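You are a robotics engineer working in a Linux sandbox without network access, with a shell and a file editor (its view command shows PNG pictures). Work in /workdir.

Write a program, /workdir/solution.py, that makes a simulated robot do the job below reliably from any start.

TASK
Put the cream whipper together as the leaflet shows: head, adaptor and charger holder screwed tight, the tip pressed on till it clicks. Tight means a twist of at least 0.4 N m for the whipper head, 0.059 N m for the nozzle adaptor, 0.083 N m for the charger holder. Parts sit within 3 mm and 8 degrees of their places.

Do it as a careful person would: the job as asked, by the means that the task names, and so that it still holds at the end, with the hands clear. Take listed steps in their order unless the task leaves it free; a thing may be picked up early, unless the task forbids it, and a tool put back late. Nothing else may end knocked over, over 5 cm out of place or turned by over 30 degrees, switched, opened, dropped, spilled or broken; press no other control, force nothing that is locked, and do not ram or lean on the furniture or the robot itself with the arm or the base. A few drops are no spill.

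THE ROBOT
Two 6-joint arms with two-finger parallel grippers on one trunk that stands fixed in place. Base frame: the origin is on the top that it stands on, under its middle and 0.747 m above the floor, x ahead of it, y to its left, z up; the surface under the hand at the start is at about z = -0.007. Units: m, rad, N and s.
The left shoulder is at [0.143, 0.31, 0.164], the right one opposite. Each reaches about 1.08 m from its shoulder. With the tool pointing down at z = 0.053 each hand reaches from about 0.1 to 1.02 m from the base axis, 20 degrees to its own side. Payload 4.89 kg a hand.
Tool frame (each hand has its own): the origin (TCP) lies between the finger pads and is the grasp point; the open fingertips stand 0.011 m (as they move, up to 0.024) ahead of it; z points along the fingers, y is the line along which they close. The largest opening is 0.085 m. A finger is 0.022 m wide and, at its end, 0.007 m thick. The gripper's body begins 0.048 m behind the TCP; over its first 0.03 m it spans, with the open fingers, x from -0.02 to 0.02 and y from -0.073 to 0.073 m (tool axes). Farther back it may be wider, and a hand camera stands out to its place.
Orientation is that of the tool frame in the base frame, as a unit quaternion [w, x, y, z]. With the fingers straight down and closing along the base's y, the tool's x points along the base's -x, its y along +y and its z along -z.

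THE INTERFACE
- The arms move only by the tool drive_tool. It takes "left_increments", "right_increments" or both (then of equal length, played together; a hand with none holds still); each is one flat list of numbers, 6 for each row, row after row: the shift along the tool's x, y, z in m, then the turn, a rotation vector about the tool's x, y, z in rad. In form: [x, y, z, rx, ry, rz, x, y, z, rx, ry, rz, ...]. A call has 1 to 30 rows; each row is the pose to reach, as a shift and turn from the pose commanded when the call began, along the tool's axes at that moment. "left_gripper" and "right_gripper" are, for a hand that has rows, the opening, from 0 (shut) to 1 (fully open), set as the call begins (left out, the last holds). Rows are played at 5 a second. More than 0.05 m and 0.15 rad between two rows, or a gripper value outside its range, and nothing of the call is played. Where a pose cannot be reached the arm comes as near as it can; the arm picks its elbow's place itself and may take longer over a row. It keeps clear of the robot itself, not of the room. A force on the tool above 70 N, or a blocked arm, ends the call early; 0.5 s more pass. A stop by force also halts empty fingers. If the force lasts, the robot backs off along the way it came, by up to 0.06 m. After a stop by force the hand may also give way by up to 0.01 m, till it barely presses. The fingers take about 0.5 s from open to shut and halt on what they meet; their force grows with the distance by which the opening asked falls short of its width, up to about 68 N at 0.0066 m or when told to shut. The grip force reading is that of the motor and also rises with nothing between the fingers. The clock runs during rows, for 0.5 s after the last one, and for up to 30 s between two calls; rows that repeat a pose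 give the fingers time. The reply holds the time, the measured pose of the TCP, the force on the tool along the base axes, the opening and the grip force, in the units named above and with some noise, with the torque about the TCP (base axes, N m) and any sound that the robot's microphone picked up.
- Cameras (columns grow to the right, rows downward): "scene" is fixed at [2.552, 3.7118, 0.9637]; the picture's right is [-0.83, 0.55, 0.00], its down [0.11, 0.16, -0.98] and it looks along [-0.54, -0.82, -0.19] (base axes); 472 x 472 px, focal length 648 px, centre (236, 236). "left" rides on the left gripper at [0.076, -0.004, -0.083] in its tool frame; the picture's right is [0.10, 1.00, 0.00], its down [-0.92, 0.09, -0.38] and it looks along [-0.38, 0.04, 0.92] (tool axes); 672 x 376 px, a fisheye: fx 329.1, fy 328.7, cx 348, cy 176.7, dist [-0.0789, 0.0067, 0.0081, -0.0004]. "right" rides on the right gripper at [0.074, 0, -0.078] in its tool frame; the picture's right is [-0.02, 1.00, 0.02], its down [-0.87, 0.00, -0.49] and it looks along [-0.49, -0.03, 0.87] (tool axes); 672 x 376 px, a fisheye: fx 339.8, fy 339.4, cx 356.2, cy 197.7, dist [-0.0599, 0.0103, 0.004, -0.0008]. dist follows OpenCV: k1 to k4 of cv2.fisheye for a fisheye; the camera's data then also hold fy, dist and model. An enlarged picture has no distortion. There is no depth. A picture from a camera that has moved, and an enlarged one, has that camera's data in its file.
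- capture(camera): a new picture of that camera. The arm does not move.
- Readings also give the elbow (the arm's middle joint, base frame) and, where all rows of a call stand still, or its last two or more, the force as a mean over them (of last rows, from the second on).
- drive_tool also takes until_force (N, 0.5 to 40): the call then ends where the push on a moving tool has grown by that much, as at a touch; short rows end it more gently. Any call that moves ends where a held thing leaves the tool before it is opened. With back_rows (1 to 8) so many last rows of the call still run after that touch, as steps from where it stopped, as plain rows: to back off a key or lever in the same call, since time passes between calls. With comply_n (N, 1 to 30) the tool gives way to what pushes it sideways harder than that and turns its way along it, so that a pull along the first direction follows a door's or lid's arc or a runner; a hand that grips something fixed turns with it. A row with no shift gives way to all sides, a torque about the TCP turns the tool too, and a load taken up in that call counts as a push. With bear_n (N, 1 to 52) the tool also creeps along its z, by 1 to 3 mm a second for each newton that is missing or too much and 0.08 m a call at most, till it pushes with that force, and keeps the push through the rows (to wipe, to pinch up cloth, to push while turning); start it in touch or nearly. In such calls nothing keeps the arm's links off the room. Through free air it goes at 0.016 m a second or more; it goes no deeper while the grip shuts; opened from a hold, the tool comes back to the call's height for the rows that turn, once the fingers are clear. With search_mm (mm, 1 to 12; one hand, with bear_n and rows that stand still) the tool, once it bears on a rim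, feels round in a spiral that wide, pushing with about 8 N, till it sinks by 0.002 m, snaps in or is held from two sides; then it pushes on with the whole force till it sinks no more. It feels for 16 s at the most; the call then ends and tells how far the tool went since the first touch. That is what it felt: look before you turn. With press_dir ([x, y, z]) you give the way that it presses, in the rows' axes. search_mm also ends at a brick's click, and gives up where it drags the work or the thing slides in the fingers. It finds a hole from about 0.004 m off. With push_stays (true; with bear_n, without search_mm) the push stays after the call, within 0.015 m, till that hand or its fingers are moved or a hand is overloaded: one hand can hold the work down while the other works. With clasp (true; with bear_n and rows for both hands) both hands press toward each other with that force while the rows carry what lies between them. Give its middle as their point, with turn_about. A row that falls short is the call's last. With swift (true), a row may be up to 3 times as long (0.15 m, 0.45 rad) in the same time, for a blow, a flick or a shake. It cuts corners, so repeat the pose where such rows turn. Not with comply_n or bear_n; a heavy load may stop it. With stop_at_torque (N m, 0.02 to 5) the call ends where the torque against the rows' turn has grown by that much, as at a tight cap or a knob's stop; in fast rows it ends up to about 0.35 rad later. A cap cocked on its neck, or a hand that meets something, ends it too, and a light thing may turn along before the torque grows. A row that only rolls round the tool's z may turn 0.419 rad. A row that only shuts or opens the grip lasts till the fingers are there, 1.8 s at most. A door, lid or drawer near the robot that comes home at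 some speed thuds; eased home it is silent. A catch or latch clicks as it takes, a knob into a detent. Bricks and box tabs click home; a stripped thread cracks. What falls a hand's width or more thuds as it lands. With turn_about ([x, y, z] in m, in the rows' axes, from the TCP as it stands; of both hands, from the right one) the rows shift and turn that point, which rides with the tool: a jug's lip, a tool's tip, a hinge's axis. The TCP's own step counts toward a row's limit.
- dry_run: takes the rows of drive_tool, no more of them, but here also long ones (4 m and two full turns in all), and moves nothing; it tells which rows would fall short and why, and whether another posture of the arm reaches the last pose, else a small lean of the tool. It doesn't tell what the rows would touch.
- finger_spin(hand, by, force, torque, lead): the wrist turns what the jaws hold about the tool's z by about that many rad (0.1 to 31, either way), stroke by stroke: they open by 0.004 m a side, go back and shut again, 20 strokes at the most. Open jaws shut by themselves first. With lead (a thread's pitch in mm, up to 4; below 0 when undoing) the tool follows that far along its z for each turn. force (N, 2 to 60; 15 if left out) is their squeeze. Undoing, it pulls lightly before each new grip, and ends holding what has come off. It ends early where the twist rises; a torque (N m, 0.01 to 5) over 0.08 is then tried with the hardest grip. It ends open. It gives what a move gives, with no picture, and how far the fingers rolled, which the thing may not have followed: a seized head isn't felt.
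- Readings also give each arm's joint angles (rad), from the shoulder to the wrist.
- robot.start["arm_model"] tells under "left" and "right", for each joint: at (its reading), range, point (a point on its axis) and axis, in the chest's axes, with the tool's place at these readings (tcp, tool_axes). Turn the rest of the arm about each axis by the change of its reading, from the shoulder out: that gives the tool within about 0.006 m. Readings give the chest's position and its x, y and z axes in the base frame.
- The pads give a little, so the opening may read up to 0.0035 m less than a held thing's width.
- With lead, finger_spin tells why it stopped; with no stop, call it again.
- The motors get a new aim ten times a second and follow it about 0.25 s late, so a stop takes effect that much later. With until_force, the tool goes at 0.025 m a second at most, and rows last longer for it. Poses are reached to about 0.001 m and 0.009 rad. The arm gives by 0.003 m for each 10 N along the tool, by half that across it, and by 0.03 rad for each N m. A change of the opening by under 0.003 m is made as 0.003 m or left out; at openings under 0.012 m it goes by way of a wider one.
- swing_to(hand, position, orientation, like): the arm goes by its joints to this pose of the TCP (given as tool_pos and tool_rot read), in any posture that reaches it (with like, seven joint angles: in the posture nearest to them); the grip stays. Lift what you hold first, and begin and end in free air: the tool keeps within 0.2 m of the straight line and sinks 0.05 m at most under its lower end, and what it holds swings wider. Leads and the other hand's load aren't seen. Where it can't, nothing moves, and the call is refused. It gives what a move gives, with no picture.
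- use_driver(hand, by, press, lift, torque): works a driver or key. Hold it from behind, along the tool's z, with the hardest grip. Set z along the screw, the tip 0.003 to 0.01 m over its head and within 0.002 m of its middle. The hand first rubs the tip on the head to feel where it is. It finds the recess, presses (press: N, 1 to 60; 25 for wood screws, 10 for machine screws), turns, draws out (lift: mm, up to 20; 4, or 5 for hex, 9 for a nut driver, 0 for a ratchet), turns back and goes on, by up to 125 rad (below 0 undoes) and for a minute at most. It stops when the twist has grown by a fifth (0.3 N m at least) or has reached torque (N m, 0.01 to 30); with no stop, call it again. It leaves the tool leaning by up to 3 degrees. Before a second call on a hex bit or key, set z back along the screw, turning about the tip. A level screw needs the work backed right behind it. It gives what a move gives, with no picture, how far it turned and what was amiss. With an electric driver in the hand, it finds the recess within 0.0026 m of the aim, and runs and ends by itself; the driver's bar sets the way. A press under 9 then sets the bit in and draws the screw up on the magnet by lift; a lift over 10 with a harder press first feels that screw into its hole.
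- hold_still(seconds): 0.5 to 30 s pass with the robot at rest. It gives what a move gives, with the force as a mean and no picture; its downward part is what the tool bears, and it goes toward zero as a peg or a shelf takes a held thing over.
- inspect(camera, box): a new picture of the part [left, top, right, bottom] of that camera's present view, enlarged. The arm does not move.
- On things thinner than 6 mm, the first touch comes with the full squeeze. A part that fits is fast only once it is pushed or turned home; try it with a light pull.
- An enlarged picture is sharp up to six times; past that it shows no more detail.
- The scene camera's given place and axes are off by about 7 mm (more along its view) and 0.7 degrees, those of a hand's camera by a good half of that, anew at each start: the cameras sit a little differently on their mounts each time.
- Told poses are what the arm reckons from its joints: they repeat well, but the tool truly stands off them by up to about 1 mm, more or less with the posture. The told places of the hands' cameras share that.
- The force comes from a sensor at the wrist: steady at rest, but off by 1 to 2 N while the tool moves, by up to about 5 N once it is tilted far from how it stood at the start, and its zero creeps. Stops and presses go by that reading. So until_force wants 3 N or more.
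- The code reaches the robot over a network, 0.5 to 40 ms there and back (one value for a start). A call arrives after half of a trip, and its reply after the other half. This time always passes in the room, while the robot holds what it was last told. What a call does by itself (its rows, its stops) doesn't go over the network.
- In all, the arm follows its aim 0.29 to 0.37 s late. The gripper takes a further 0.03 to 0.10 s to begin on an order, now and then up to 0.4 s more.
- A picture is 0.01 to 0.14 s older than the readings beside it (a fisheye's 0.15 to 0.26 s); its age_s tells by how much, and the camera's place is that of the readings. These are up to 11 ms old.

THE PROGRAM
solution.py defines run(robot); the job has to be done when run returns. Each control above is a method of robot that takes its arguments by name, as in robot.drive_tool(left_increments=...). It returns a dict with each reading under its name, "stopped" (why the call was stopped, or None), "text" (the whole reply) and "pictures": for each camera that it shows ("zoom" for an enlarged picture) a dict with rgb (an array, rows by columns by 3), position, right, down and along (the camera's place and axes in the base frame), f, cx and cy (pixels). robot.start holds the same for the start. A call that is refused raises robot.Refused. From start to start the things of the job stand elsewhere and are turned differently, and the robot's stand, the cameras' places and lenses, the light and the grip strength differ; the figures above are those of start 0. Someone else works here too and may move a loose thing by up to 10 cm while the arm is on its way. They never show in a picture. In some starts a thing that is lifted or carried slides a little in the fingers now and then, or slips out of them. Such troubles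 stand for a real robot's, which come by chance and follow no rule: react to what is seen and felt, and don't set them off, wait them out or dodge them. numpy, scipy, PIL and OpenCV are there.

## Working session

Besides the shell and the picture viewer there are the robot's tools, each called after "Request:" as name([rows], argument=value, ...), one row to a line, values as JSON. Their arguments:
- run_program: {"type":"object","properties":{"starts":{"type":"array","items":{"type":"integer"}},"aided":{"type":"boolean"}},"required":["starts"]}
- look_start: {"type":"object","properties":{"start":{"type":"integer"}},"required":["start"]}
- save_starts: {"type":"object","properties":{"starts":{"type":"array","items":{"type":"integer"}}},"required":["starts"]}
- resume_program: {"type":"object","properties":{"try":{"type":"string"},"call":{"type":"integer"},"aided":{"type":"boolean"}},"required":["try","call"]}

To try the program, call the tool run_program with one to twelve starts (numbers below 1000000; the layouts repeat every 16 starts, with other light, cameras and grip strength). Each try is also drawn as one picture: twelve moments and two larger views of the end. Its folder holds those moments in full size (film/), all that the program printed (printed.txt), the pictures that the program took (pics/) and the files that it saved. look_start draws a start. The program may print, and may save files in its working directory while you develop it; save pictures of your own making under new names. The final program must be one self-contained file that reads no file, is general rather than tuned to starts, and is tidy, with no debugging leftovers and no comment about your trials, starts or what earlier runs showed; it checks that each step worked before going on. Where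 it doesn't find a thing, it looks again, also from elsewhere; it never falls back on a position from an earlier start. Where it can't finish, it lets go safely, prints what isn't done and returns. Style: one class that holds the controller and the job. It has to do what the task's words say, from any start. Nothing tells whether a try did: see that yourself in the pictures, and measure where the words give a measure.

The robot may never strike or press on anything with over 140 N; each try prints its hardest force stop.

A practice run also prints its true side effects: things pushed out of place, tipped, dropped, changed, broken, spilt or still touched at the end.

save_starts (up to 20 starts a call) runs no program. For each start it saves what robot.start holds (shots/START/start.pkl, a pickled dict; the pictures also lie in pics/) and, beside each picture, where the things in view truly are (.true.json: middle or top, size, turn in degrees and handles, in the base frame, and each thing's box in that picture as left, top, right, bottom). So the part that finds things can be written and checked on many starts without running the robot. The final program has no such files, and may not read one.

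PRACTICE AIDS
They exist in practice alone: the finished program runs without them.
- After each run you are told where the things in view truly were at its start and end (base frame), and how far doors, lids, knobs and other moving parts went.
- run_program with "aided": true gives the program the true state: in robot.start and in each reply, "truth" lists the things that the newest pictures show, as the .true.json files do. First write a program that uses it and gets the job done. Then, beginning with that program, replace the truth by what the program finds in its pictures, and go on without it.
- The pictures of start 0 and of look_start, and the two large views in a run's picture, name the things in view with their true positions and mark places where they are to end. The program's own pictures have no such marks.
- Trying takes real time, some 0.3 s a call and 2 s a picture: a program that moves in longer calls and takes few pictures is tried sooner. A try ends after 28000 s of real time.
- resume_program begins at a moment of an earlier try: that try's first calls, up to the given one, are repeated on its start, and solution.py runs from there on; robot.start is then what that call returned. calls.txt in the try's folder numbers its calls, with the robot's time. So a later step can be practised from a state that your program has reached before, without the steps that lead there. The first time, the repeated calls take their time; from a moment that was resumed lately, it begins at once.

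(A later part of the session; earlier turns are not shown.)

```bash
cd /workdir; cat src/45_act.py
```

```text
    # ------------------------------------------------------------------ taking and putting down

    def grasp(self, hand, name, carried=False):
        """Shuts the jaws on a part and checks that it is between them."""
        self.set_jaws(hand, 0)
        tool, width = self.tool(hand), self.width(hand)
        wanted, across = self.span(name, tool), not self.lengthwise(name, tool)
        if not (0.2 * wanted if name == "gasket" else wanted - 5 * MM) < width < wanted + 3 * MM:
            self.set_jaws(hand, max(width, wanted) + JAW_PLAY)
            self.forget(name)
            raise RuntimeError(f"the {name} is not between the fingers")
        frame = np.linalg.inv(tool) @ (self.gripped(name, tool) if name == "gasket" and across else self.parts[name])
        if carried and across:
            frame = pose(frame[:3, 3] * [1, 0, 1], frame[:3, 2] * [1, 0, 1], frame[:3, 0])
        self.held[hand] = SimpleNamespace(name=name, frame=frame, width=width, span=wanted, pick=tool, carried=carried,
                                          squash=width / wanted if name == "gasket" and across else 1.0)

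    def lost(self, hand):
        return abs(self.width(hand) - self.held[hand].width) > 4 * MM

    def release(self, hand):
        """Opens the jaws and lifts them clear of the part."""
        name, frame = self.held[hand].name, self.tool(hand) @ self.held[hand].frame
        self.set_jaws(hand, self.held[hand].span + JAW_PLAY)
        self.held[hand] = None
        self.note(name, frame)
        if not self.withdraw(hand, UP * self.hover(name)):
            self.withdraw(hand, -0.04 * self.tool(hand)[:3, 2])

    def measure_grip(self, hand):
        """Sees how a carried part sits in the fingers; gives how far its foot is from where it was thought to be."""
        grip = self.held[hand]
        view = self.zoom_on(hand, grip.name, self.tool(hand) @ grip.frame)
        if self.lost(hand):
            raise RuntimeError(f"the {grip.name} has left the fingers")
        before, pivot = view.tool @ grip.frame, view.tool @ motion(UP * 0.015)
        spread = np.array([MM, 0.4 * MM, MM, 0.01, 0.05, 0.03 if grip.name == "head" else 0.01, 0])
        fit = self.fit_part([view], grip.name, before, pivot, spread, grip.squash)
        slid = self.fit_part([view], grip.name, before, pivot, spread * [3, 1, 3, 1, 3, 1, 0], grip.squash)
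        if slid.quality > max(1.2 * fit.quality, 1.8 * LEAST_FIT[grip.name]):
            fit = slid
        if fit.quality < LEAST_FIT[grip.name]:
            raise RuntimeError(f"the {grip.name} can't be made out in the fingers")
        grip.frame = np.linalg.inv(view.tool) @ fit.frame
        return np.linalg.norm((fit.frame - before)[:3, 3])

    def take(self, hand, name, pick):
        width, grip = self.span(name, pick), np.linalg.inv(self.parts[name]) @ pick
        self.park(OTHER[hand], self.parts[name][:3, 3])
        self.set_jaws(hand, width + 2 * JAW_PLAY)
        self.go(hand, shifted(pick, UP * self.hover(name)))
        self.sight(hand, name)
        pick = self.parts[name] @ grip
        self.set_jaws(hand, width + JAW_PLAY)
        self.align(hand, shifted(pick, UP * (self.hover(name) - 0.012)), 0.7 * MM)
        self.lower(hand, (self.tool(hand) - pick)[2, 3], 0.025, until_force=6)
        if (self.tool(hand) - pick)[2, 3] > 3 * MM:
            self.forget(name)
            raise RuntimeError(f"the fingers met something above the {name}")
        self.grasp(hand, name, carried=True)
        self.lower(hand, -self.hover(name))
        self.measure_grip(hand)

    def put_down(self, hand, frame):
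        """Puts the carried part down on the table in a given frame, by feel alone if it can't be made out."""
        grip = self.held[hand]
        self.go(hand, shifted(frame, UP * 0.03) @ np.linalg.inv(grip.frame))
        with contextlib.suppress(RuntimeError):
            self.measure_grip(hand)
            self.align(hand, shifted(frame, UP * 0.008) @ np.linalg.inv(grip.frame), 2 * MM)
        self.touch(hand, (self.tool(hand) @ grip.frame - frame)[2, 3] + 4 * MM, 0.008)
        self.release(hand)
        self.forget(grip.name)

    def put_aside(self, hand):
        """Puts the carried part down as it lay, at its old place or at another that is free."""
        grip = self.held[hand]
        self.note(grip.name, grip.pick @ grip.frame)
        spots = self.handy_spots(grip.name)
        if self.random.random() > self.variety:
            spots = np.vstack([self.footprint(grip.name, self.parts[grip.name]), spots])
        score, frame = self.choose_stand(hand, grip.name, grip.pick, np.eye(4), spots, self.obstacles(hand))
        if score == -np.inf:
            raise RuntimeError(f"there is no place to put the {grip.name} down")
        self.put_down(hand, frame)

    def drag(self, name):
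        """Draws a part that is hemmed in a little way into the open."""
        choice = self.choose_drag(name)
        if not choice:
            raise RuntimeError(f"no hand gets at the {name}")
        hand, tool, shift = choice
        self.park(OTHER[hand], self.parts[name][:3, 3])
        self.set_jaws(hand, 0)
        self.go(hand, shifted(tool, UP * 0.03))
        self.align(hand, shifted(tool, UP * 0.008), MM)
        if self.touch(hand, 0.014, 0.008):
            rows = np.outer(np.arange(1, 13) / 12, np.r_[shift @ tool[:3, :3], 0, 0, 0])
            self.drive(hand, rows, bear_n=5, press_dir=(-UP @ tool[:3, :3]).tolist())
            self.note(name, shifted(self.parts[name], 0.8 * shift))
        self.withdraw(hand, UP * 0.03)
        self.forget(name)

    def relocate(self, name, spots=None):
        """Moves a part to one of the spots, or to where it is easier to take, and finds it there."""
        if spots is None:
            spots = self.handy_spots(name)
        move = self.choose_move(name, spots, [hand for hand in HANDS if not self.held[hand]])
        if not move and self.steadied():
            self.let_go()
            move = self.choose_move(name, spots, HANDS)
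        if move:
            hand, pick, frame = move
            place = frame @ np.linalg.inv(self.parts[name]) @ pick
            self.take(hand, name, pick)
            self.put_down(hand, pose(frame[:3, 3], frame[:3, 2], (place @ self.held[hand].frame)[:3, 0]))
        else:
            self.drag(name)
        self.locate(name)

    def locate(self, name):
        if name not in self.parts and not self.search(name):
            self.let_go()
            raise RuntimeError(f"the {name} is nowhere to be seen")

    # ------------------------------------------------------------------ steadying the bottle

    def steadied(self):
        return self.helper is not None and self.held[self.helper] is not None and not self.held[self.helper].carried

    def helping_arm(self):
        """Balls that fill the helping arm while it steadies the bottle."""
        if self.hold is None:
            return np.zeros((0, 4))
        return self.arm_balls(self.helper, self.hold, 2 * self.radius("bottle"))

    def top_part(self):
        return "head" if "head" in self.fitted else "bottle"

    def arrange(self):
        """Sees to it that the bottle stands where one hand can steady it and the other can work on it."""
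        def in_place():
            frame = self.parts["bottle"]
            return self.site is not None and frame[2, 2] > 0.99 and np.linalg.norm(frame[:3, 3] - self.site) < 0.008

        self.locate("bottle")
        for _ in range(4):
            if self.steadied() or in_place():
                return
            self.hold = self.site = None
            found = self.choose_site()
            if len(self.fitted) > 1 and not found:
                break
            if not in_place():
                self.relocate("bottle", self.site[None] if found else None)
        raise RuntimeError("the bottle can't be steadied")

    def steady(self):
        if self.steadied():
            return
        hand = self.helper
        self.park(self.worker)
        self.set_jaws(hand, OPEN)
        hold = self.skeleton(hand, self.hold)[0][0]
        self.go(hand, self.before_hold(hand, self.hold))
        hold = shifted(hold, (self.parts["bottle"][:3, 3] - self.site) * [1, 1, 0])
        self.sight(hand, self.top_part())
        self.align(hand, hold @ motion(-UP * (STAND_OFF - 0.005)), MM)
        try:
            self.align(hand, hold, MM)
            self.grasp(hand, "bottle")
        except RuntimeError:
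            self.set_jaws(hand, OPEN)
            self.withdraw(hand, -hold[:3, 2] * STAND_OFF)
            raise

    def let_go(self):
        if self.steadied():
            self.park(self.worker)
            self.set_jaws(self.helper, OPEN)
            self.held[self.helper] = None
            self.withdraw(self.helper, -self.tool(self.helper)[:3, 2] * STAND_OFF)

    # ------------------------------------------------------------------ fitting the parts

    def foot_above(self, hand, stage):
        grip = self.held[hand]
        return (self.tool(hand) @ grip.frame)[2, 3] - self.seat(grip.name, stage)[2]

    def set_on(self, name):
        """Carries the part in the working hand to its seat and lowers it as far as it goes."""
        hand, grip = self.worker, self.held[self.worker]
        for _ in range(4):
            score, place = self.choose_place(hand, name, grip.frame, self.joints(hand), self.helping_arm(), -MM)
            if score == -np.inf:
                raise RuntimeError(f"the {name} can't be set on in this grip")
            self.go(hand, shifted(place, self.seat(name, 0) - self.seat(name, 1) + UP * 0.02), low=True)
            if self.measure_grip(hand) < 2 * MM:
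                break
        frame = pose(self.seat(name, 0) + UP * 0.005, UP, (self.tool(hand) @ grip.frame)[:3, 0])
        self.align(hand, frame @ np.linalg.inv(grip.frame))
        self.touch(hand, self.foot_above(hand, 2) + 2 * MM)
        if name == "tip":
            self.press(hand, 26)
        if self.foot_above(hand, 1) > {"gasket": 4, "adaptor": 8, "holder": 8}.get(name, 2) * MM:
            self.press(hand, {"piston": 20, "tip": 36}.get(name, 10), search_mm=3)
        if self.lost(hand) or self.foot_above(hand, 0) > {"gasket": 2, "tip": -1.5}.get(name, -1) * MM:
            raise RuntimeError(f"the {name} did not go on")
        grip.carried = False
        self.note(name, self.tool(hand) @ grip.frame)

    def summit(self, name):
        """The way from a part's foot to the middle of its top; of the head, to the top of its valve port."""
        if name == "head":
            return self.parts[name][:3, 0] * PORTS["valve port"] * MM * self.scale + UP * self.length("valve port")
        return UP * self.length(name)

    def come_over(self, name, offset, opening, closed, turning=False):
        """Brings the working hand, pointing down, over a part on the whipper.

        Gives how far it has to go down for the fingertips to be at an offset from the part's foot.
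        """
        hand, frame = self.worker, self.parts[name]
        foot = np.r_[self.seat(name, 1)[:2], frame[2, 3]]
        frames = pose(foot + offset + UP * self.fingertip(closed), -UP, heading(np.radians(np.arange(0, 360, 5))))
        q = self.solve(hand, frames)
        room = self.clearance(hand, q, self.obstacles(hand, [name, "bottle", "gasket"]), opening, closed)
        if name == "head" and turning:
            room[np.abs(frames[:, :3, 1] @ frame[:3, 1]) > 0.65] = -1
        ease = self.roll_left(hand, q) if turning else -np.abs(q - self.joints(hand))[:, 5]
        best = np.argmax(100 * np.minimum(room, 0.006) + 0.1 * np.nan_to_num(ease))
        if room[best] < -MM:
            raise RuntimeError(f"there is no room above the {name}")
        drop = (self.summit(name) - offset)[2] + self.radius(name) * np.hypot(*frame[:2, 2]) + 0.008
        self.set_jaws(hand, opening)
        self.go(hand, shifted(frames[best], UP * (drop + 0.014)), low=True)
        self.align(hand, shifted(frames[best], UP * drop), 0.35 * MM if turning else 0.7 * MM)
        return (self.tool(hand) - frames[best])[2, 3]

    def reach_round(self, name):
        """Puts the open fingers round a part on the whipper from above, with the wrist wound back."""
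        hand, width = self.worker, 2 * self.radius(name)
        if self.held[hand]:
            self.release(hand)
        self.parts[name][2, 3] = min(self.parts[name][2, 3], self.seat(name, 1)[2])
        height = (GRIPS[name][0] + 1) * MM * self.scale
        drop = self.come_over(name, UP * height, width + JAW_PLAY, width, turning=True)
        if self.lower(hand, drop, 0.025, until_force=6)["stopped"]:
            self.forget(name)
            raise RuntimeError(f"the fingers met something above the {name}")

    def wind_down(self, name):
        """Screws a part down in long strokes until the twist rises."""
        hand = self.worker
        for _ in range(16):
            if not self.held[hand] or self.roll_left(hand, self.joints(hand)) < 0.5:
                self.reach_round(name)
                self.grasp(hand, name)
            angle = min(self.roll_left(hand, self.joints(hand)), 2.99)
            sink = PITCHES[name] * MM * self.scale * angle / (2 * np.pi)
            if self.turn(hand, self.seat(name, 1), angle, sink, stop_at_torque=0.3)["stopped"]:
                break
        self.reach_round(name)

    def settle(self, name):
        """Rests a loose sleeve on the rim of its port and lets go, so that it finds the thread by itself."""
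        hand = self.worker
        self.reach_round(name)
        centred = self.tool(hand)
        for side in (1, -1, 1, -1):
            self.grasp(hand, name)
            loose = not self.lower(hand, -0.008, 0.012, until_force=6)["stopped"]
            if loose:
                self.align(hand, centred @ motion((side * 2.4 * MM, 0, -0.008)))
                self.touch(hand, 0.009, 0.006)
            self.set_jaws(hand, 2 * self.radius(name) + JAW_PLAY)
            self.held[hand] = None
            self.align(hand, centred)
            if not loose:
                break

    def spin_down(self, name):
        """Spins a light part down between the fingers until the twist rises."""
        hand = self.worker
        (self.settle if name == "holder" else self.reach_round)(name)
        self.grasp(hand, name)
        force, torque = (25, 0.25) if name == "holder" else (15, 0.1)
        lead = PITCHES[name] * self.scale
        for _ in range(3):
            reply = self.call("finger_spin", hand=hand, by=30, force=force, torque=torque, lead=lead)
            if "stopped" in reply["text"]:
                break
        self.note(name, self.tool(hand) @ self.held[hand].frame)
        self.held[hand] = None
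        if self.roll_left(hand, self.joints(hand)) < 0.7:
            self.roll(hand, -1.2)

    def work_free(self, name):
        """Works a part past a stiff spot with short, firm twists, easing off after each, until it turns lightly."""
        hand, opening = self.worker, 2 * self.radius(name) + JAW_PLAY / 2
        self.reach_round(name)
        unloaded, stroke, light = self.twist(hand), 0.15, 0.0
        for _ in range(STROKES):
            if self.roll_left(hand, self.joints(hand)) < 0.5:
                self.set_jaws(hand, opening)
                self.roll(hand, -2.8)
            if self.roll(hand, stroke, opening=0)["stopped"] or light > 1.2:
                break
            twist = self.twist(hand) - unloaded
            light = light + stroke if twist < 0.2 else 0.0
            if not light:
                self.drive(hand, [(0, 0, 0, 0, 0, 0.01), (0, 0, 0, 0, 0, 0.06 * (twist < 0.52) - stroke)], opening)
                stroke = np.clip(stroke + 0.05 * (0.8 - twist), 0.12, 0.3)
        self.set_jaws(hand, opening)

    def tighten(self, name):
        """Twists the part between the fingers a little at a time, well past tight; gives the twist that it took."""
        hand, twists = self.worker, [0.0]
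        self.rest()
        unloaded = self.twist(hand)
        self.grasp(hand, name)
        for _ in range(25):
            self.drive(hand, [(0, 0, 0, 0, 0, 0.02)] * 3)
            twists.append(self.twist(hand) - unloaded)
            if min(twists[-2:]) > max(2 * TWISTS[name], TWISTS[name] + 0.1):
                break
        self.release(hand)
        return sorted(twists)[-2]

    def feel_top(self, name, forces=()):
        """Finds a part's height with the fingertips on its top, after pushing it with each of the forces."""
        hand = self.worker
        opening = 0.03 * self.scale if name == "gasket" else 0.0
        self.come_over(name, self.summit(name), opening, opening)
        to_foot = self.fingertip(opening) - TIP_GIVE * (1 + max(forces, default=0) / 50) + self.summit(name)[2]
        touched = self.touch(hand, self.tool(hand)[2, 3] - to_foot - self.seat(name, 2)[2] + 5 * MM)
        for force in forces:
            if touched and not (name == "tip" and self.clicked):
                self.press(hand, force, rows=20 if force > 50 else 8)
        foot = np.r_[self.seat(name, 2)[:2], self.tool(hand)[2, 3] - to_foot]
        self.withdraw(hand, UP * 0.04)
        self.note(name, pose(foot, UP, self.parts[name][:3, 0]))
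        if not touched:
            self.forget(name)
            raise RuntimeError(f"the {name} is not on its seat")

    def is_home(self, name):
        return self.parts[name][2, 3] - self.seat(name, 2)[2] < 2.6 * MM

    def screw(self, name):
        """Screws a part down as far as it goes and finds out how far that is."""
        (self.wind_down if name == "head" else self.spin_down)(name)
        twist = self.tighten(name)
        if name == "head":
            self.measure(name)
            miss = (self.parts[name][:3, 3] - self.seat(name, 2)) * [1, 1, 0]
            self.note("bottle", shifted(self.parts["bottle"], miss))
        self.feel_top(name)
        if twist < 1.2 * TWISTS[name]:
            raise RuntimeError(f"the {name} is not tight")

    def fasten(self, name):
        """Screws or pushes a part home and checks that it got there."""
        hand = self.worker
        if name in TWISTS:
            self.screw(name)
            for _ in range(BOUTS):
                if name == "holder" and not self.is_home(name):
                    self.work_free(name)
                    self.screw(name)
        else:
            if self.held[hand]:
                self.release(hand)
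            self.feel_top(name, PUSHES[name])
        if not self.is_home(name):
            raise RuntimeError(f"the {name} is not home")
        self.fitted[name] = np.linalg.inv(self.parts["bottle"]) @ self.parts[name]
```

```bash
cd /workdir; cat src/50_job.py
```

```text
    # ------------------------------------------------------------------ the job

    def calibrate(self, hand):
        """Learns how a camera sits on its hand and how it shows the table; gives its views all round."""
        self.set_jaws(hand, OPEN)
        pads = [self.zoom(hand, placed(self.tool(hand), (0, y, -0.005)), 0.028) for y in (-0.046, 0.046)]
        self.mount[hand] = self.fit_mount(pads)
        views = self.look_round(hand, LOOKOUT * MIRROR[hand])
        tones = []
        for view in views:
            pixels = self.project(view, grid(np.arange(0.1, 0.4, 0.01), np.arange(-0.3, 0.3, 0.01), [self.table]))
            tones.append(self.sample(view.tone, pixels)[self.sample(view.clear.astype(np.float32), pixels, 0) > 0.9])
        self.table_tone[hand, True] = np.median(np.vstack(tones), 0)
        for view in views:
            self.balance(view)
        below = np.r_[self.tool(hand)[:2, 3], self.table]
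        patch = below + grid(*[np.linspace(-0.05, 0.05, 20)] * 2, [0])
        pair = self.zoom(hand, below, 0.1), views[-1]
        close, wide = (self.sample(view.tone, self.project(view, patch)) for view in pair)
        self.table_tone[hand, False] = np.median(close - wide, 0)
        return views

    def feel_table(self, views):
        """Finds the table's height with the fingertips, at a bare spot."""
        spots, room = self.free_spots(self.surroundings())
        room = np.minimum(room, self.on_map(ndimage.distance_transform_edt(self.bare_map(views) > 0.5) * CELL, spots))
        spots = spots[np.argsort(0.1 * np.linalg.norm(spots - (0.35, 0, 0), axis=1) - np.minimum(room, 0.06))[:20]]
        for spot, hand in itertools.product(spots, HANDS):
            q = self.solve(hand, pose(spot + UP * 0.045, -UP, heading(np.arange(12) * np.pi / 6)))
            free = self.clearance(hand, q, np.vstack([self.surroundings(), self.standing_by(OTHER[hand])]), 0.0) > 0.02
            if free.any():
                self.park(OTHER[hand])
                self.set_jaws(hand, 0)
                self.go(hand, min(q[free], key=lambda posture: np.abs(posture - self.joints(hand)).max()))
                touched = self.touch(hand, 0.04)
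                height = self.tool(hand)[2, 3] - self.fingertip(0.0) + TIP_GIVE
                self.withdraw(hand, UP * 0.05)
                if touched:
                    self.table = height
                    return
        raise RuntimeError("the table was not felt")

    def survey(self):
        """Finds the room's fixed things and all the parts."""
        for hand in HANDS:
            self.withdraw(hand, UP * max(LOOKOUT[2] - 0.01 - self.tool(hand)[2, 3], 0))
        for hand in sorted(HANDS, key=lambda hand: -self.tool(hand)[1, 3] * MIRROR[hand][1]):
            self.go(hand, pose(LOOKOUT * MIRROR[hand], -UP, (-1, 0, 0)))
        self.table_tone = {}
        views = [view for hand in HANDS for view in self.calibrate(hand)]
        self.find_table(views)
        self.find_wall(views, self.find_leaflet(views))
        self.rule_out(views, self.leaflet)
        self.parts = {}
        tall = self.sightings("bottle", views)[:2]
        self.clutter = np.vstack([self.part_balls("bottle", pose(point)) for point in tall])
        self.feel_table(views)
        for name in ("gasket", "piston", "adaptor", "charger", "bottle", "holder", "tip", "head"):
            if name == "bottle":
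                self.clutter = self.clutter[:0]
            if self.find(name, self.sightings(name, views)) or self.search(name):
                self.rule_out(views, self.part_balls(name, self.parts[name]))
            elif name in ("gasket", "bottle"):
                raise RuntimeError(f"the {name} is nowhere to be seen")
        self.find_clutter(views)

    def bring(self, name):
        """Takes a part to its seat, by way of another place or attitude if it can't be taken as it lies."""
        for _ in range(4):
            pick = self.choose_pick(self.worker, name, self.helping_arm())
            if pick is not None:
                self.steady()
                self.measure(self.top_part())
                self.take(self.worker, name, pick)
                return self.set_on(name)
            self.relocate(name)
        raise RuntimeError(f"no grip takes the {name} to its seat")

    def add(self, name):
        self.clicked = False
        self.arrange()
        self.locate(name)
        if not self.on_seat(name):
            self.bring(name)
        elif not self.steadied():
            self.steady()
            self.measure(self.top_part())
        self.fasten(name)

    def lift_clear(self, hand):
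        """Raises a hand that is close to something."""
        for _ in range(2):
            room = self.clearance(hand, self.joints(hand), self.surroundings(), load=self.load(hand))[0]
            if room < 0.02 and self.tool(hand)[2, 3] < 0.35:
                self.withdraw(hand, UP * 0.05)

    def recover(self):
        """After a mishap, lifts the working hands clear and puts down what is still carried."""
        self.rest()
        for hand, grip in self.held.items():
            if hand == self.helper and self.steadied():
                continue
            if grip and self.lost(hand):
                self.held[hand] = None
                self.note(grip.name, self.tool(hand) @ grip.frame)
                self.forget(grip.name)
            elif grip and not grip.carried:
                self.release(hand)
            self.lift_clear(hand)
            if self.held[hand]:
                self.put_aside(hand)

    def start_afresh(self, name):
        """After repeated setbacks, doubts where a part was seen and thinks again about how to hold the bottle."""
        self.let_go()
        self.locate("bottle")
        if name in self.parts and not self.on_seat(name):
            self.forget(name)
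            del self.last_seen[name]
        self.locate(name)
        self.choose_site()

    def persist(self, step, *arguments):
        """Tries a step until it has worked, each time a little differently; tells whether it did."""
        for attempt in range(ATTEMPTS):
            self.variety = min(0.06 * attempt, 0.5)
            try:
                if attempt:
                    self.recover()
                if attempt % 4 == 3 and arguments:
                    self.start_afresh(*arguments)
                step(*arguments)
                return True
            except Exception as error:
                self.report(error)
        return False

    @staticmethod
    def report(error):
        print(f"Setback: {error}")

    def clear_away(self):
        self.recover()
        self.let_go()
        for hand in HANDS:
            self.park(hand)

    def give_up(self):
        """Sets down whatever is still held, straight under where it is, and takes the hands off it."""
        for hand, grip in self.held.items():
            if grip:
                if grip.carried:
                    self.touch(hand, self.lowest_point(grip.name, self.tool(hand) @ grip.frame) - self.table, 0.025)
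                self.set_jaws(hand, grip.span + JAW_PLAY)
                self.held[hand] = None
                self.withdraw(hand, -self.tool(hand)[:3, 2] * STAND_OFF)

    def assemble(self):
        if self.persist(self.survey):
            all(self.persist(self.add, name) for name in PARTS[1:])
        if not self.persist(self.clear_away):
            self.give_up()
        missing = [name for name in PARTS if name not in self.fitted]
        print(f"Not done: {', '.join(missing)} not fitted." if missing else "The whipper is put together.")


def run(robot):
    WhipperAssembler(robot).assemble()
```

```bash
cd /workdir; cat src/30_find.py
```

```text
    # ------------------------------------------------------------------ the survey of the table

    def look_round(self, hand, point):
        """Wide pictures to all sides, with the tool at a point."""
        views = []
        q = np.fmax.reduce(self.solve(hand, pose(point, -UP, heading(np.arange(3.0)))))
        for q[5] in np.linspace(-2.5, 2.5, 5) * (1 if self.joints(hand)[5] < 0 else -1):
            if self.travel(hand, q):
                self.rest()
                views.append(self.look(hand))
        return views

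    def cover(self, view, balls):
        """The part of a wide picture that balls take up."""
        mask = np.zeros(view.size[::-1], np.uint8)
        rays = balls[:, :3] - view.camera[:3, 3]
        ahead = rays @ view.camera[:3, 2] > 0.13
        discs = pose(balls[ahead, :3], rays[ahead])
        ring = heading(np.arange(10) * np.pi / 5)
        rims = discs[:, None, :3, 3] + np.einsum("nij,kj->nki", discs[:, :3, :3], ring) * balls[ahead, 3, None, None]
        for rim in np.round(self.project(view, rims)).astype(np.int32):
            cv2.fillConvexPoly(mask, rim, 1)
        return mask > 0

    def robot_cover(self, view):
        """The part of a wide picture that shows the robot, or nothing."""
        mask = self.cover(view, np.vstack([MAST] + [self.arm_balls(hand) for hand in HANDS])).astype(np.uint8)
        for low, high in self.hand_boxes(view.hand, view.opening)[:9]:
            points = placed(view.tool, grid(*np.linspace(low - MM, high + MM, 5).T))
            cv2.fillConvexPoly(mask, cv2.convexHull(self.project(view, points).astype(np.int32)), 1)
        rows, columns = np.indices(mask.shape)
        return (mask > 0) | (np.hypot(columns - view.lens["cx"], rows - view.lens["cy"]) > 0.49 * PICTURE[0])

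    @staticmethod
    def bare(view):
        """Where a view shows the table's own colour."""
        red, blue, light = np.moveaxis(cv2.GaussianBlur(view.tone, (0, 0), 0.8), -1, 0)
        return (red > -0.09) & (red < 0.05) & (np.abs(blue) < 0.07) & (light > -0.6) & (light < 0.35)

    def gather(self, views, images, points):
        """At points, the mean of the views' images, and how many of the views see each point."""
        total, count = np.zeros(points.shape[:-1]), np.zeros(points.shape[:-1])
        for view, image in zip(views, images):
            layers = np.dstack([image * view.clear, view.clear]).astype(np.float32)
            value, seen = np.moveaxis(self.sample(layers, self.project(view, points), outside=0), -1, 0)
            total, count = total + value, count + seen
        return total / np.maximum(count, 0.5), count

    def bare_map(self, views):
        return self.gather(views, [self.bare(view) for view in views], MAP + UP * self.table)[0]

    def on_map(self, image, points):
        return self.sample(image.astype(np.float32), (points - MAP[0, 0])[..., 1::-1] / CELL, outside=0)

    def rule_out(self, views, balls):
        """Leaves out of the views what is already accounted for."""
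        for view in views:
            view.clear &= ~self.cover(view, balls + [0, 0, 0, 0.004])

    def find_leaflet(self, views):
        """Finds the leaflet's stand by its straight foot, with bare table before it and at both ends."""
        bare = self.bare_map(views)
        cells = np.dstack(np.meshgrid(np.arange(0, 0.8, CELL), np.arange(-0.8, 0.8, CELL), [self.table], indexing="ij"))
        best = None
        for angle in np.radians(np.arange(-100, 100, 1.5)):
            frame = motion(turn=UP * angle)
            turned = self.on_map(bare, placed(frame, cells))
            strip, patch = ndimage.uniform_filter(turned, (5, 95)), ndimage.uniform_filter(turned, 5)
            ends = np.minimum(np.roll(patch, 62, 1), np.roll(patch, -62, 1))
            score = (np.roll(strip, 5, 0) - strip - np.roll(strip, -10, 0) + 0.5 * ends)[5:]
            row, column = np.unravel_index(np.argmax(score), score.shape)
            if best is None or score.max() > best[0]:
                covered = column - 65 + np.nonzero(turned[row + 6, column - 65:column + 66] < 0.3)[0]
                best = score.max(), frame[:3, 0], placed(frame, cells[row + 2, covered])
        score, back, foot = best
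        if score < 0.7:
            raise RuntimeError("the leaflet is not in sight")
        across = foot[-1] - foot[0]
        slope = np.linalg.norm(across) * (0.36 * back + 0.63 * UP)
        sheet = foot[0] + grid(np.linspace(0, 1, 22), np.linspace(0, 1, 17)) @ [across, slope]
        self.leaflet = np.column_stack([sheet + 0.008 * back, np.full(len(sheet), 0.016)])
        return back

    def find_table(self, views):
        """Finds how far the table reaches."""
        labels = ndimage.label(ndimage.binary_opening(self.bare_map(views) > 0.6, iterations=3))[0]
        region = labels == 1 + np.argmax(np.bincount(labels.ravel())[1:])
        top = np.zeros(region.shape, np.uint8)
        cv2.fillConvexPoly(top, cv2.convexHull(np.argwhere(region)[:, ::-1].astype(np.int32)), 1)
        self.edge_distance = ndimage.distance_transform_edt(top) * CELL

    def find_wall(self, views, back):
        """Finds the wall behind the leaflet by the straight top of the table's dark raised rim."""
        points = MAP + UP * (self.table + RIM_HEIGHT)
        (red, count), (light, _) = (self.gather(views, [view.tone[..., i] for view in views], points) for i in (0, 2))
        rim = ndimage.binary_erosion(count > 0.5, iterations=4) & (red < 0.07) & (light < 0) & (light > -1.2)
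        shade, best = light + 4 * red, 0
        for normal in heading(np.arctan2(back[1], back[0]) + np.linspace(-0.45, 0.45, 91)):
            rise = np.clip(self.on_map(shade, MAP[rim] + 0.02 * normal) - shade[rim], 0, 1.2) ** 2
            votes = np.histogram(MAP[rim] @ normal, np.arange(0.2, 1, CELL), weights=rise)[0]
            votes = ndimage.gaussian_filter1d(votes, 1.5)
            if votes.max() > best:
                best, self.walls = votes.max(), [(normal, 0.2 + CELL * np.argmax(votes) - 0.008)]

    def find_clutter(self, views):
        """Fills with balls whatever else lies or stands on the table."""
        self.clutter = np.zeros((0, 4))
        images = [(view.tone[..., 0] > 0.07) | (view.tone[..., 2] < -0.7) for view in views]
        from_plates = ndimage.distance_transform_edt(self.floor(MAP) == self.table) * CELL
        in_reach = (np.linalg.norm(MAP, axis=2) < 0.78) & (MAP[..., 0] > -0.05)
        for height in (0.015, 0.058):
            share, count = self.gather(views, images, MAP + UP * (self.table + height))
            inside = in_reach & (self.edge_distance > 1.8 * height) & (from_plates > 0.8 * height)
            solid = ndimage.binary_opening((share > 0.75) & (count > 1.5) & inside)
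            labels = ndimage.label(solid)[0]
            solid &= np.bincount(labels.ravel())[labels] > 35
            levels = self.table + np.arange(height - 0.005, 0, -0.012)
            points = MAP[::2, ::2][solid[::2, ::2]][:, None] + UP * levels[:, None]
            balls = np.insert(points.reshape(-1, 3), 3, 0.007, axis=1)
            self.clutter = np.vstack([self.clutter, balls])
            self.rule_out(views, balls)

    def sightings(self, name, views):
        """Points at which the views may show a part, the likeliest first."""
        radius, length = self.radius(name), self.length(name)
        bare, count = self.gather(views, [self.bare(view) for view in views], MAP + UP * self.table)
        seen = (count > 0.5) & (self.floor(MAP) == self.table)
        apart = ndimage.uniform_filter(bare * seen, 30) / (ndimage.uniform_filter(1.0 * seen, 30) + 0.05)
        if name in ("bottle", "head"):
            images, heights = [~self.bare(view) for view in views], [length, 0.04]
        else:
            images = [ndimage.grey_closing(self.likeness(name, view.tone), 7) for view in views]
            heights = [min(radius, length), 0.7 * length]
        scores = []
        for height, weight in zip(heights, (1, 0.7)):
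            share, count = self.gather(views, images, MAP + UP * (self.table + height))
            share = share * count / (count + 0.5)
            blur = min(radius, 0.02) * 0.55 / CELL
            spot, around = ndimage.gaussian_filter(share, blur), ndimage.gaussian_filter(share, 3 * blur + 4)
            scores.append(weight * (spot - around))
        score = np.max(scores, 0) * np.minimum(apart, 0.6) * (self.edge_distance > 0)
        score[self.floor(MAP) > self.table] *= 0.3
        peaks = (score == ndimage.maximum_filter(score, 15)) & (score > max(0.02, 0.3 * score.max()))
        points = []
        for peak in np.argwhere(peaks)[np.argsort(-score[peaks])[:4]]:
            near = np.linalg.norm(MAP - MAP[tuple(peak)], axis=2) < max(length, 2 * radius) * 0.6
            weights = np.maximum(score[near] - 0.6 * score[tuple(peak)], 0)
            points.append(np.average(MAP[near], 0, weights) + UP * self.table)
        return points

    # ------------------------------------------------------------------ close looks

    def viewpoints(self, hand, point, height, without):
        """Two postures from which a camera sees a point from opposite sides, and how good they are."""
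        lean, bearing, roll = grid([0, 0.35, 0.7], np.arange(8) * np.pi / 4, np.arange(12) * np.pi / 6)[84:].T
        along = heading(bearing) * np.tan(lean)[:, None] - UP
        frames = pose(point - along * height, along, heading(roll))
        q = self.solve(hand, frames)
        other_arm = self.standing_by(OTHER[hand], point)
        room = self.clearance(hand, q, np.vstack([self.surroundings(), other_arm]), OPEN)
        frames, q, lean, room = (values[room > 0.008] for values in (frames, q, lean, room))
        if len(q) < 2:
            return -np.inf, None
        rays = unit((frames @ self.mount[hand])[:, :3, 3] - point)
        balls = np.vstack([self.surroundings(without), other_arm])
        nearest = np.clip(rays @ (balls[:, :3] - point).T, 0.03, height)[..., None] * rays[:, None]
        sight = (np.linalg.norm(point + nearest - balls[:, :3], axis=2) - balls[:, 3]).min(1)
        merit = 30 * np.minimum(room, 0.025) + 30 * np.minimum(sight, 0.02) - lean
        merit += self.random.normal(size=len(q)) * self.variety
        pairs = (merit[:, None] + merit - 0.5 * frames[:, :3, 0] @ frames[:, :3, 0].T
                 + 2 * np.minimum(np.linalg.norm(rays[:, None] - rays, axis=2), 0.5)
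                 - 0.03 * (np.abs(q - self.joints(hand)).sum(1)[:, None] + np.abs(q[:, None] - q).sum(2)))
        return pairs.max(), q[list(np.unravel_index(np.argmax(pairs), pairs.shape))]

    def look_at(self, point, radius, height, without=()):
        """Enlarged pictures of a ball round a point from two sides, by the hand that gets there best."""
        options = [(*self.viewpoints(hand, point, height, without), hand) for hand in HANDS if not self.held[hand]]
        _, postures, hand = max(options, key=lambda option: option[0])
        if postures is None:
            raise RuntimeError("no camera gets near enough")
        self.park(OTHER[hand], point)
        views = []
        for q in postures:
            self.go(hand, q, low=True)
            self.set_jaws(hand, OPEN)
            views.append(self.zoom(hand, point, radius))
        return views

    def attitudes(self, name):
        """The ways in which a part can come to rest, as frames with its middle over the origin."""
        ups = {"bottle": [UP, (1, 0, 0)], "gasket": [UP, -UP, (1, 0, 0), (0.4, 0, 1), (0.4, 0, -1)],
               "head": [UP, -UP, (0, 0.4, -1), (0, -0.4, -1), *heading(np.radians(np.arange(-30, 211, 30)))]}
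        frames = []
        for up in ups.get(name, [UP, -UP, (1, 0, 0)]):
            frame = np.linalg.inv(pose(UP * self.length(name) / 2, up, (0.1, 1, 0.2)))
            frame = shifted(frame, -UP * self.lowest_point(name, frame))
            turns = 1 if name != "head" and abs(frame[2, 2]) > 0.99 else 18 if name in ("head", "gasket") else 60
            frames += [motion(turn=UP * angle) @ frame for angle in np.arange(turns) * 2 * np.pi / turns]
        return frames

    def edge_maps(self, name, view):
        """For eight directions, a reduced picture of how near an edge is that might be the part's."""
        def reduced(image):
            return cv2.resize(image, None, fx=1 / 3, fy=1 / 3, interpolation=cv2.INTER_AREA)

        down, across = np.gradient(reduced(view.colour), axis=(0, 1))
        like = self.likeness(name, reduced(view.tone))
        weight = 1 if like is None else 0.2 + 0.8 * cv2.dilate(like, np.ones((5, 5)))
        maps = []
        for x, y, _ in heading(np.arange(8) * np.pi / 8):
            slope, askew = (np.linalg.norm(a * across + b * down, axis=2) for a, b in ((x, y), (y, -x)))
            strength = np.maximum(slope - 1.2 * askew - 1, 0)
            maps.append(cv2.GaussianBlur(cv2.dilate(weight * strength / (strength + 5), np.ones((3, 3))), (0, 0), 1.2))
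        return np.pad(maps, ((0, 0), (1, 1), (1, 1)))

    def rough_matches(self, name, views, point):
        """A few different resting frames near a point in which a part's outline best matches the views' edges."""
        steps = np.arange(-15, 16) * 1.5 * MM
        shifts = grid(steps, steps, [0, 0.007, 0.014])
        maps = [self.edge_maps(name, view) for view in views]
        matches = []
        for frame in shifted(np.array(self.attitudes(name)), point):
            score, sized = np.zeros(len(shifts)), frame @ np.diag([MM * self.scale] * 3 + [1])
            for view, edges in zip(views, maps):
                points, tangents, _, _ = self.outline(self.solids(name), view, sized)
                points, tangents = points[::2], tangents[::2]
                pixels = self.project(view, points)
                x, y = (self.project(view, points + 0.01 * tangents) - pixels).T
                direction = np.round(np.arctan2(-x, y) * 8 / np.pi).astype(int) % 8
                slopes = np.array([self.project(view, points + MM * axis) - pixels for axis in np.eye(3)]) / MM
                cells = np.clip((pixels + np.tensordot(shifts, slopes, 1) + 3.5) / 3, 0, view.size // 3 + 1).astype(int)
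                score += edges[direction, cells[..., 1], cells[..., 0]].sum(1) / (len(points) + 10)
            score *= np.where(shifts[:, 2] > 0, 0.85, 1)
            matches.append((score.max(), shifted(frame, shifts[np.argmax(score)])))
        chosen = [frame for _, frame in matches[:2 * (name != "head")]]
        for _, frame in sorted(matches, key=lambda match: -match[0]):
            if all(np.abs(frame - other)[:3, :3].max() > 0.2 for other in chosen):
                chosen.append(frame)
        return chosen[:5]

    def refine(self, name, views, frame, rise=0.0, lean=0.0, sizing=0.0):
        """Fits a resting part; its height, its tilt and its size may be unsure, too."""
        turn = 0.08 if name == "head" or abs(frame[2, 2]) < 0.999 else 0
        spread = [2 * MM, 2 * MM, rise, lean, lean, turn, sizing]
        return self.fit_part(views, name, frame, pose(self.middle(name, frame)), spread)

    def recognise(self, name, views, point):
        """The best fit of a part near a point, where it lies flat or leans on something."""
        def height(fit):
            return self.lowest_point(name, fit.frame) - self.table

        sizing = 0.03 if name == "gasket" and "bottle" not in self.parts else 0
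        fits = [self.refine(name, views, frame, sizing=sizing) for frame in self.rough_matches(name, views, point)]
        flat = max(fits, key=lambda fit: fit.quality * (1 if height(fit) < 3 * MM else 0.85))
        leaning = self.refine(name, views, flat.frame, 2 * MM, 0.1, sizing)
        if height(leaning) < -3 * MM or 0.8 * leaning.quality < flat.quality:
            return flat
        if height(leaning) < 3.5 * MM:
            leaning.frame = shifted(leaning.frame, -UP * height(leaning))
        return leaning

    def examine(self, name, point, best=0.0):
        """Looks closely at a place and notes the part if it shows better than so far; gives how well it has shown."""
        middle = point + UP * (0.07 if name == "bottle" else 0.015)
        try:
            views = self.look_at(middle, max(self.length(name) / 2, 1.2 * self.radius(name)) + 0.022, 0.15)
        except RuntimeError:
            return best
        fit = self.recognise(name, views, point)
        if fit.all_round / LEAST_FIT[name] < max(best, 1):
            return best
        self.scale = fit.scale
        self.note(name, fit.frame)
        return fit.all_round / LEAST_FIT[name]

    def find(self, name, points, best=0.0):
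        """Examines places until a part is surely at one of them; gives how well it has shown, or 0."""
        for point in points:
            if best < SURE:
                best = self.examine(name, point, best)
        return best

    def search(self, name):
        """Looks for a part where it was last, then from above that place, then from elsewhere."""
        lookouts = grid([0.15, 0.45], [-0.35, 0.0, 0.35], [0.38])
        lookouts[:, :2] += self.random.normal(size=(6, 2)) * 0.15 * self.variety
        seats, best = [self.seat(name, 2)] if self.hold is not None and name in SEATS else [], 0.0
        if name in self.last_seen:
            last = self.last_seen[name]
            near = [seat for seat in seats if np.hypot(*(last - seat)[:2]) < 0.02 and last[2] > seat[2] - 3 * MM]
            best = self.find(name, [np.r_[last[:2], self.table]] if last[2] < self.table + 0.03 else near)
            lookouts = np.vstack([np.r_[last[:2], 0.32], lookouts[np.argsort(np.linalg.norm(lookouts - last, axis=1))]])
        for count, point in enumerate(lookouts):
            if best > SURE or (best and count > 12 * self.variety):
                break
            free = [hand for hand in HANDS if not self.held[hand]]
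            hand = min(free, key=lambda hand: abs(from_shoulder(hand, point) - 0.55))
            self.park(OTHER[hand], point)
            self.set_jaws(hand, OPEN)
            views = self.look_round(hand, point)
            self.rule_out(views, self.surroundings())
            if len(views) > 1:
                best = self.find(name, self.sightings(name, views), best)
        return best or self.find(name, seats)

    def note(self, name, frame):
        """Notes where a part is; what is fitted together moves as one."""
        self.parts[name] = frame
        if name in self.fitted:
            bottle = frame @ np.linalg.inv(self.fitted[name])
            self.parts.update({part: bottle @ local for part, local in self.fitted.items()})

    def forget(self, name):
        for part in self.fitted if name in self.fitted else [name]:
            self.last_seen[part] = self.footprint(part, self.parts.pop(part))

    def zoom_on(self, hand, name, frame):
        self.rest()
        return self.zoom(hand, self.middle(name, frame), max(0.6 * self.length(name), 1.5 * self.radius(name)) + 0.008)

    def sight(self, hand, name):
        """Measures a part afresh from where the hand is, and makes sure that it has stayed in place."""
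        before, from_side = self.parts[name], self.tool(hand)[2, 2] > -0.2
        fit = self.refine(name, [self.zoom_on(hand, name, before)], before, 2 * MM * from_side)
        fit.frame[2, 3] = before[2, 3]
        moved = np.linalg.norm(self.middle(name, fit.frame) - self.middle(name, before))
        if fit.quality < LEAST_FIT[name] * (1.35 - self.variety) or moved > (5 + 10 * self.variety) * MM:
            self.forget(name)
            raise RuntimeError(f"the {name} is no longer where it was")
        self.note(name, fit.frame)

    def measure(self, name):
        """Sees from two sides exactly where the top of the bottle, or the head on it, is."""
        frame = self.parts[name]
        top = placed(frame, UP * self.length(name))
        stacked = [part for part in self.parts if part in self.fitted or self.on_seat(part)]
        summit = max(self.parts[part][2, 3] + self.length(part) for part in stacked)
        views = self.look_at(top + UP * 0.01, 0.048, max(summit - top[2] + 0.03, 0.055), stacked)
        spread = [2 * MM, 2 * MM, 1.5 * MM, 0, 0, 0.1 * (name == "head"), 0]
        starts = [frame @ motion(turn=UP * angle) for angle in (0, -0.35, 0.35)[:3 if name == "head" else 1]]
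        fits = [self.fit_part(views, name, start, pose(top), spread) for start in starts]
        fit = max(fits, key=lambda fit: fit.quality)
        if fit.quality < LEAST_FIT[name]:
            raise RuntimeError(f"the {name} can't be made out")
        fit.frame[2, 3] = frame[2, 3]
        self.note(name, fit.frame)
```

```bash
cd /workdir; ls runs/089_start206 | head -60; grep -n "SETBACK\|WORKED\|leant\|thud\|crack\|SITE" runs/089_start206/log.txt | head -50
```

```text
calls.txt
film
film.png
log.txt
p0006_calibrate_.pkl
p0007_calibrate_.pkl
p0010_calibrate_.pkl
p0013_calibrate_.pkl
p0016_calibrate_.pkl
p0019_calibrate_.pkl
p0022_calibrate_.pkl
p0023_calibrate_.pkl
p0025_calibrate_.pkl
p0026_calibrate_.pkl
p0029_calibrate_.pkl
p0032_calibrate_.pkl
p0035_calibrate_.pkl
p0038_calibrate_.pkl
p0041_calibrate_.pkl
p0042_calibrate_.pkl
p0053_examine_gasket.pkl
p0057_examine_gasket.pkl
p0061_examine_piston.pkl
p0065_examine_piston.pkl
p0069_examine_adaptor.pkl
p0073_examine_adaptor.pkl
p0077_examine_charger.pkl
p0081_examine_charger.pkl
p0085_examine_bottle.pkl
p0089_examine_bottle.pkl
p0092_examine_holder.pkl
p0096_examine_holder.pkl
p0099_examine_tip.pkl
p0103_examine_tip.pkl
p0109_examine_head.pkl
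p0113_examine_head.pkl
p0118_sight_bottle.pkl
p0125_measure_grip_bottle.pkl
p0134_search_bottle.pkl
p0137_search_bottle.pkl
p0140_search_bottle.pkl
p0143_search_bottle.pkl
p0146_search_bottle.pkl
p0150_examine_bottle.pkl
p0154_examine_bottle.pkl
p0158_examine_bottle.pkl
p0162_examine_bottle.pkl
p0167_examine_bottle.pkl
p0171_examine_bottle.pkl
p0176_examine_bottle.pkl
p0180_examine_bottle.pkl
p0189_search_bottle.pkl
p0192_search_bottle.pkl
p0195_search_bottle.pkl
p0198_search_bottle.pkl
p0201_search_bottle.pkl
p0204_examine_bottle.pkl
p0208_examine_bottle.pkl
p0212_examine_bottle.pkl
p0216_examine_bottle.pkl
13:#113 SITE True left ('(257.4 75.4 -8.4)', '(216.5 -395.5 -8.3)', array([ 1.05,  0.4 ,  2.7 ,  1.53, -2.12, -0.  ])) 65s
20:#126    . R {} ['heard: thud', 'stopped in row 6 (right hand): the held thing left the tool'] (318.7 -245.1 243.1) F [-0.9, 0.6, -1.5] M [-0.18, -0.06, 0.03] w 0.0
21:#126 !! SETBACK RuntimeError('the right arm did not get through') follow<travel<go<put_down<relocate<arrange<add<persist
34:#288 SITE True left ('(246.8 83.8 -8.4)', '(153.6 -179.1 23.2)', array([ 1.08,  0.4 ,  2.72,  1.55, -2.15, -0.  ])) 28s
38:#294 !! SETBACK RuntimeError('the bottle is no longer where it was') sight<take<relocate<arrange<add<persist
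40:#303 SITE True left ('(283.9 128.7 -8.4)', '(155.5 -188.6 23.2)', array([ 0.97,  0.4 ,  2.74,  1.57, -2.22, -0.  ])) 18s
107:#504 !! SETBACK RuntimeError('the piston is no longer where it was') sight<take<bring<add<persist
112:#539 !! SETBACK RuntimeError('the left arm found no free way') go<take<relocate<bring<add<persist
118:#555 !! SETBACK RuntimeError('the piston is not between the fingers') grasp<take<relocate<bring<add<persist
120:#566 SITE True left ('(284.2 130.3 -8.4)', '(284.2 130.3 -8.3)', array([ 0.97,  0.4 ,  2.74,  1.57, -2.23, -0.  ])) 2s
122:#566 !! SETBACK RuntimeError('no hand gets at the piston') drag<relocate<bring<add<persist
124:#567 !! SETBACK RuntimeError('no hand gets at the piston') drag<relocate<bring<add<persist
126:#568 !! SETBACK RuntimeError('no hand gets at the piston') drag<relocate<bring<add<persist
128:#569 !! SETBACK RuntimeError('no hand gets at the piston') drag<relocate<bring<add<persist
130:#603 SITE True left ('(284.2 130.3 -8.4)', '(284.2 130.3 -8.3)', array([ 0.98,  0.4 ,  2.74,  1.56, -2.25, -0.  ])) 3s
132:#603 !! SETBACK RuntimeError('no hand gets at the piston') drag<relocate<bring<add<persist
134:#604 !! SETBACK RuntimeError('no hand gets at the piston') drag<relocate<bring<add<persist
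136:#605 !! SETBACK RuntimeError('no hand gets at the piston') drag<relocate<bring<add<persist
138:#606 !! SETBACK RuntimeError('no hand gets at the piston') drag<relocate<bring<add<persist
140:#639 SITE True left ('(284.2 130.3 -8.4)', '(284.2 130.3 -8.3)', array([ 0.98,  0.4 ,  2.74,  1.56, -2.25, -0.  ])) 2s
142:#639 !! SETBACK RuntimeError('no hand gets at the piston') drag<relocate<bring<add<persist
144:#640 !! SETBACK RuntimeError('no hand gets at the piston') drag<relocate<bring<add<persist
146:#641 !! SETBACK RuntimeError('no hand gets at the piston') drag<relocate<bring<add<persist
148:#642 !! SETBACK RuntimeError('no hand gets at the piston') drag<relocate<bring<add<persist
150:#675 SITE True left ('(284.2 130.3 -8.4)', '(284.2 130.3 -8.3)', array([ 0.96,  0.4 ,  2.75,  1.58, -2.21, -0.  ])) 6s
152:#675 !! SETBACK RuntimeError('no hand gets at the piston') drag<relocate<bring<add<persist
```

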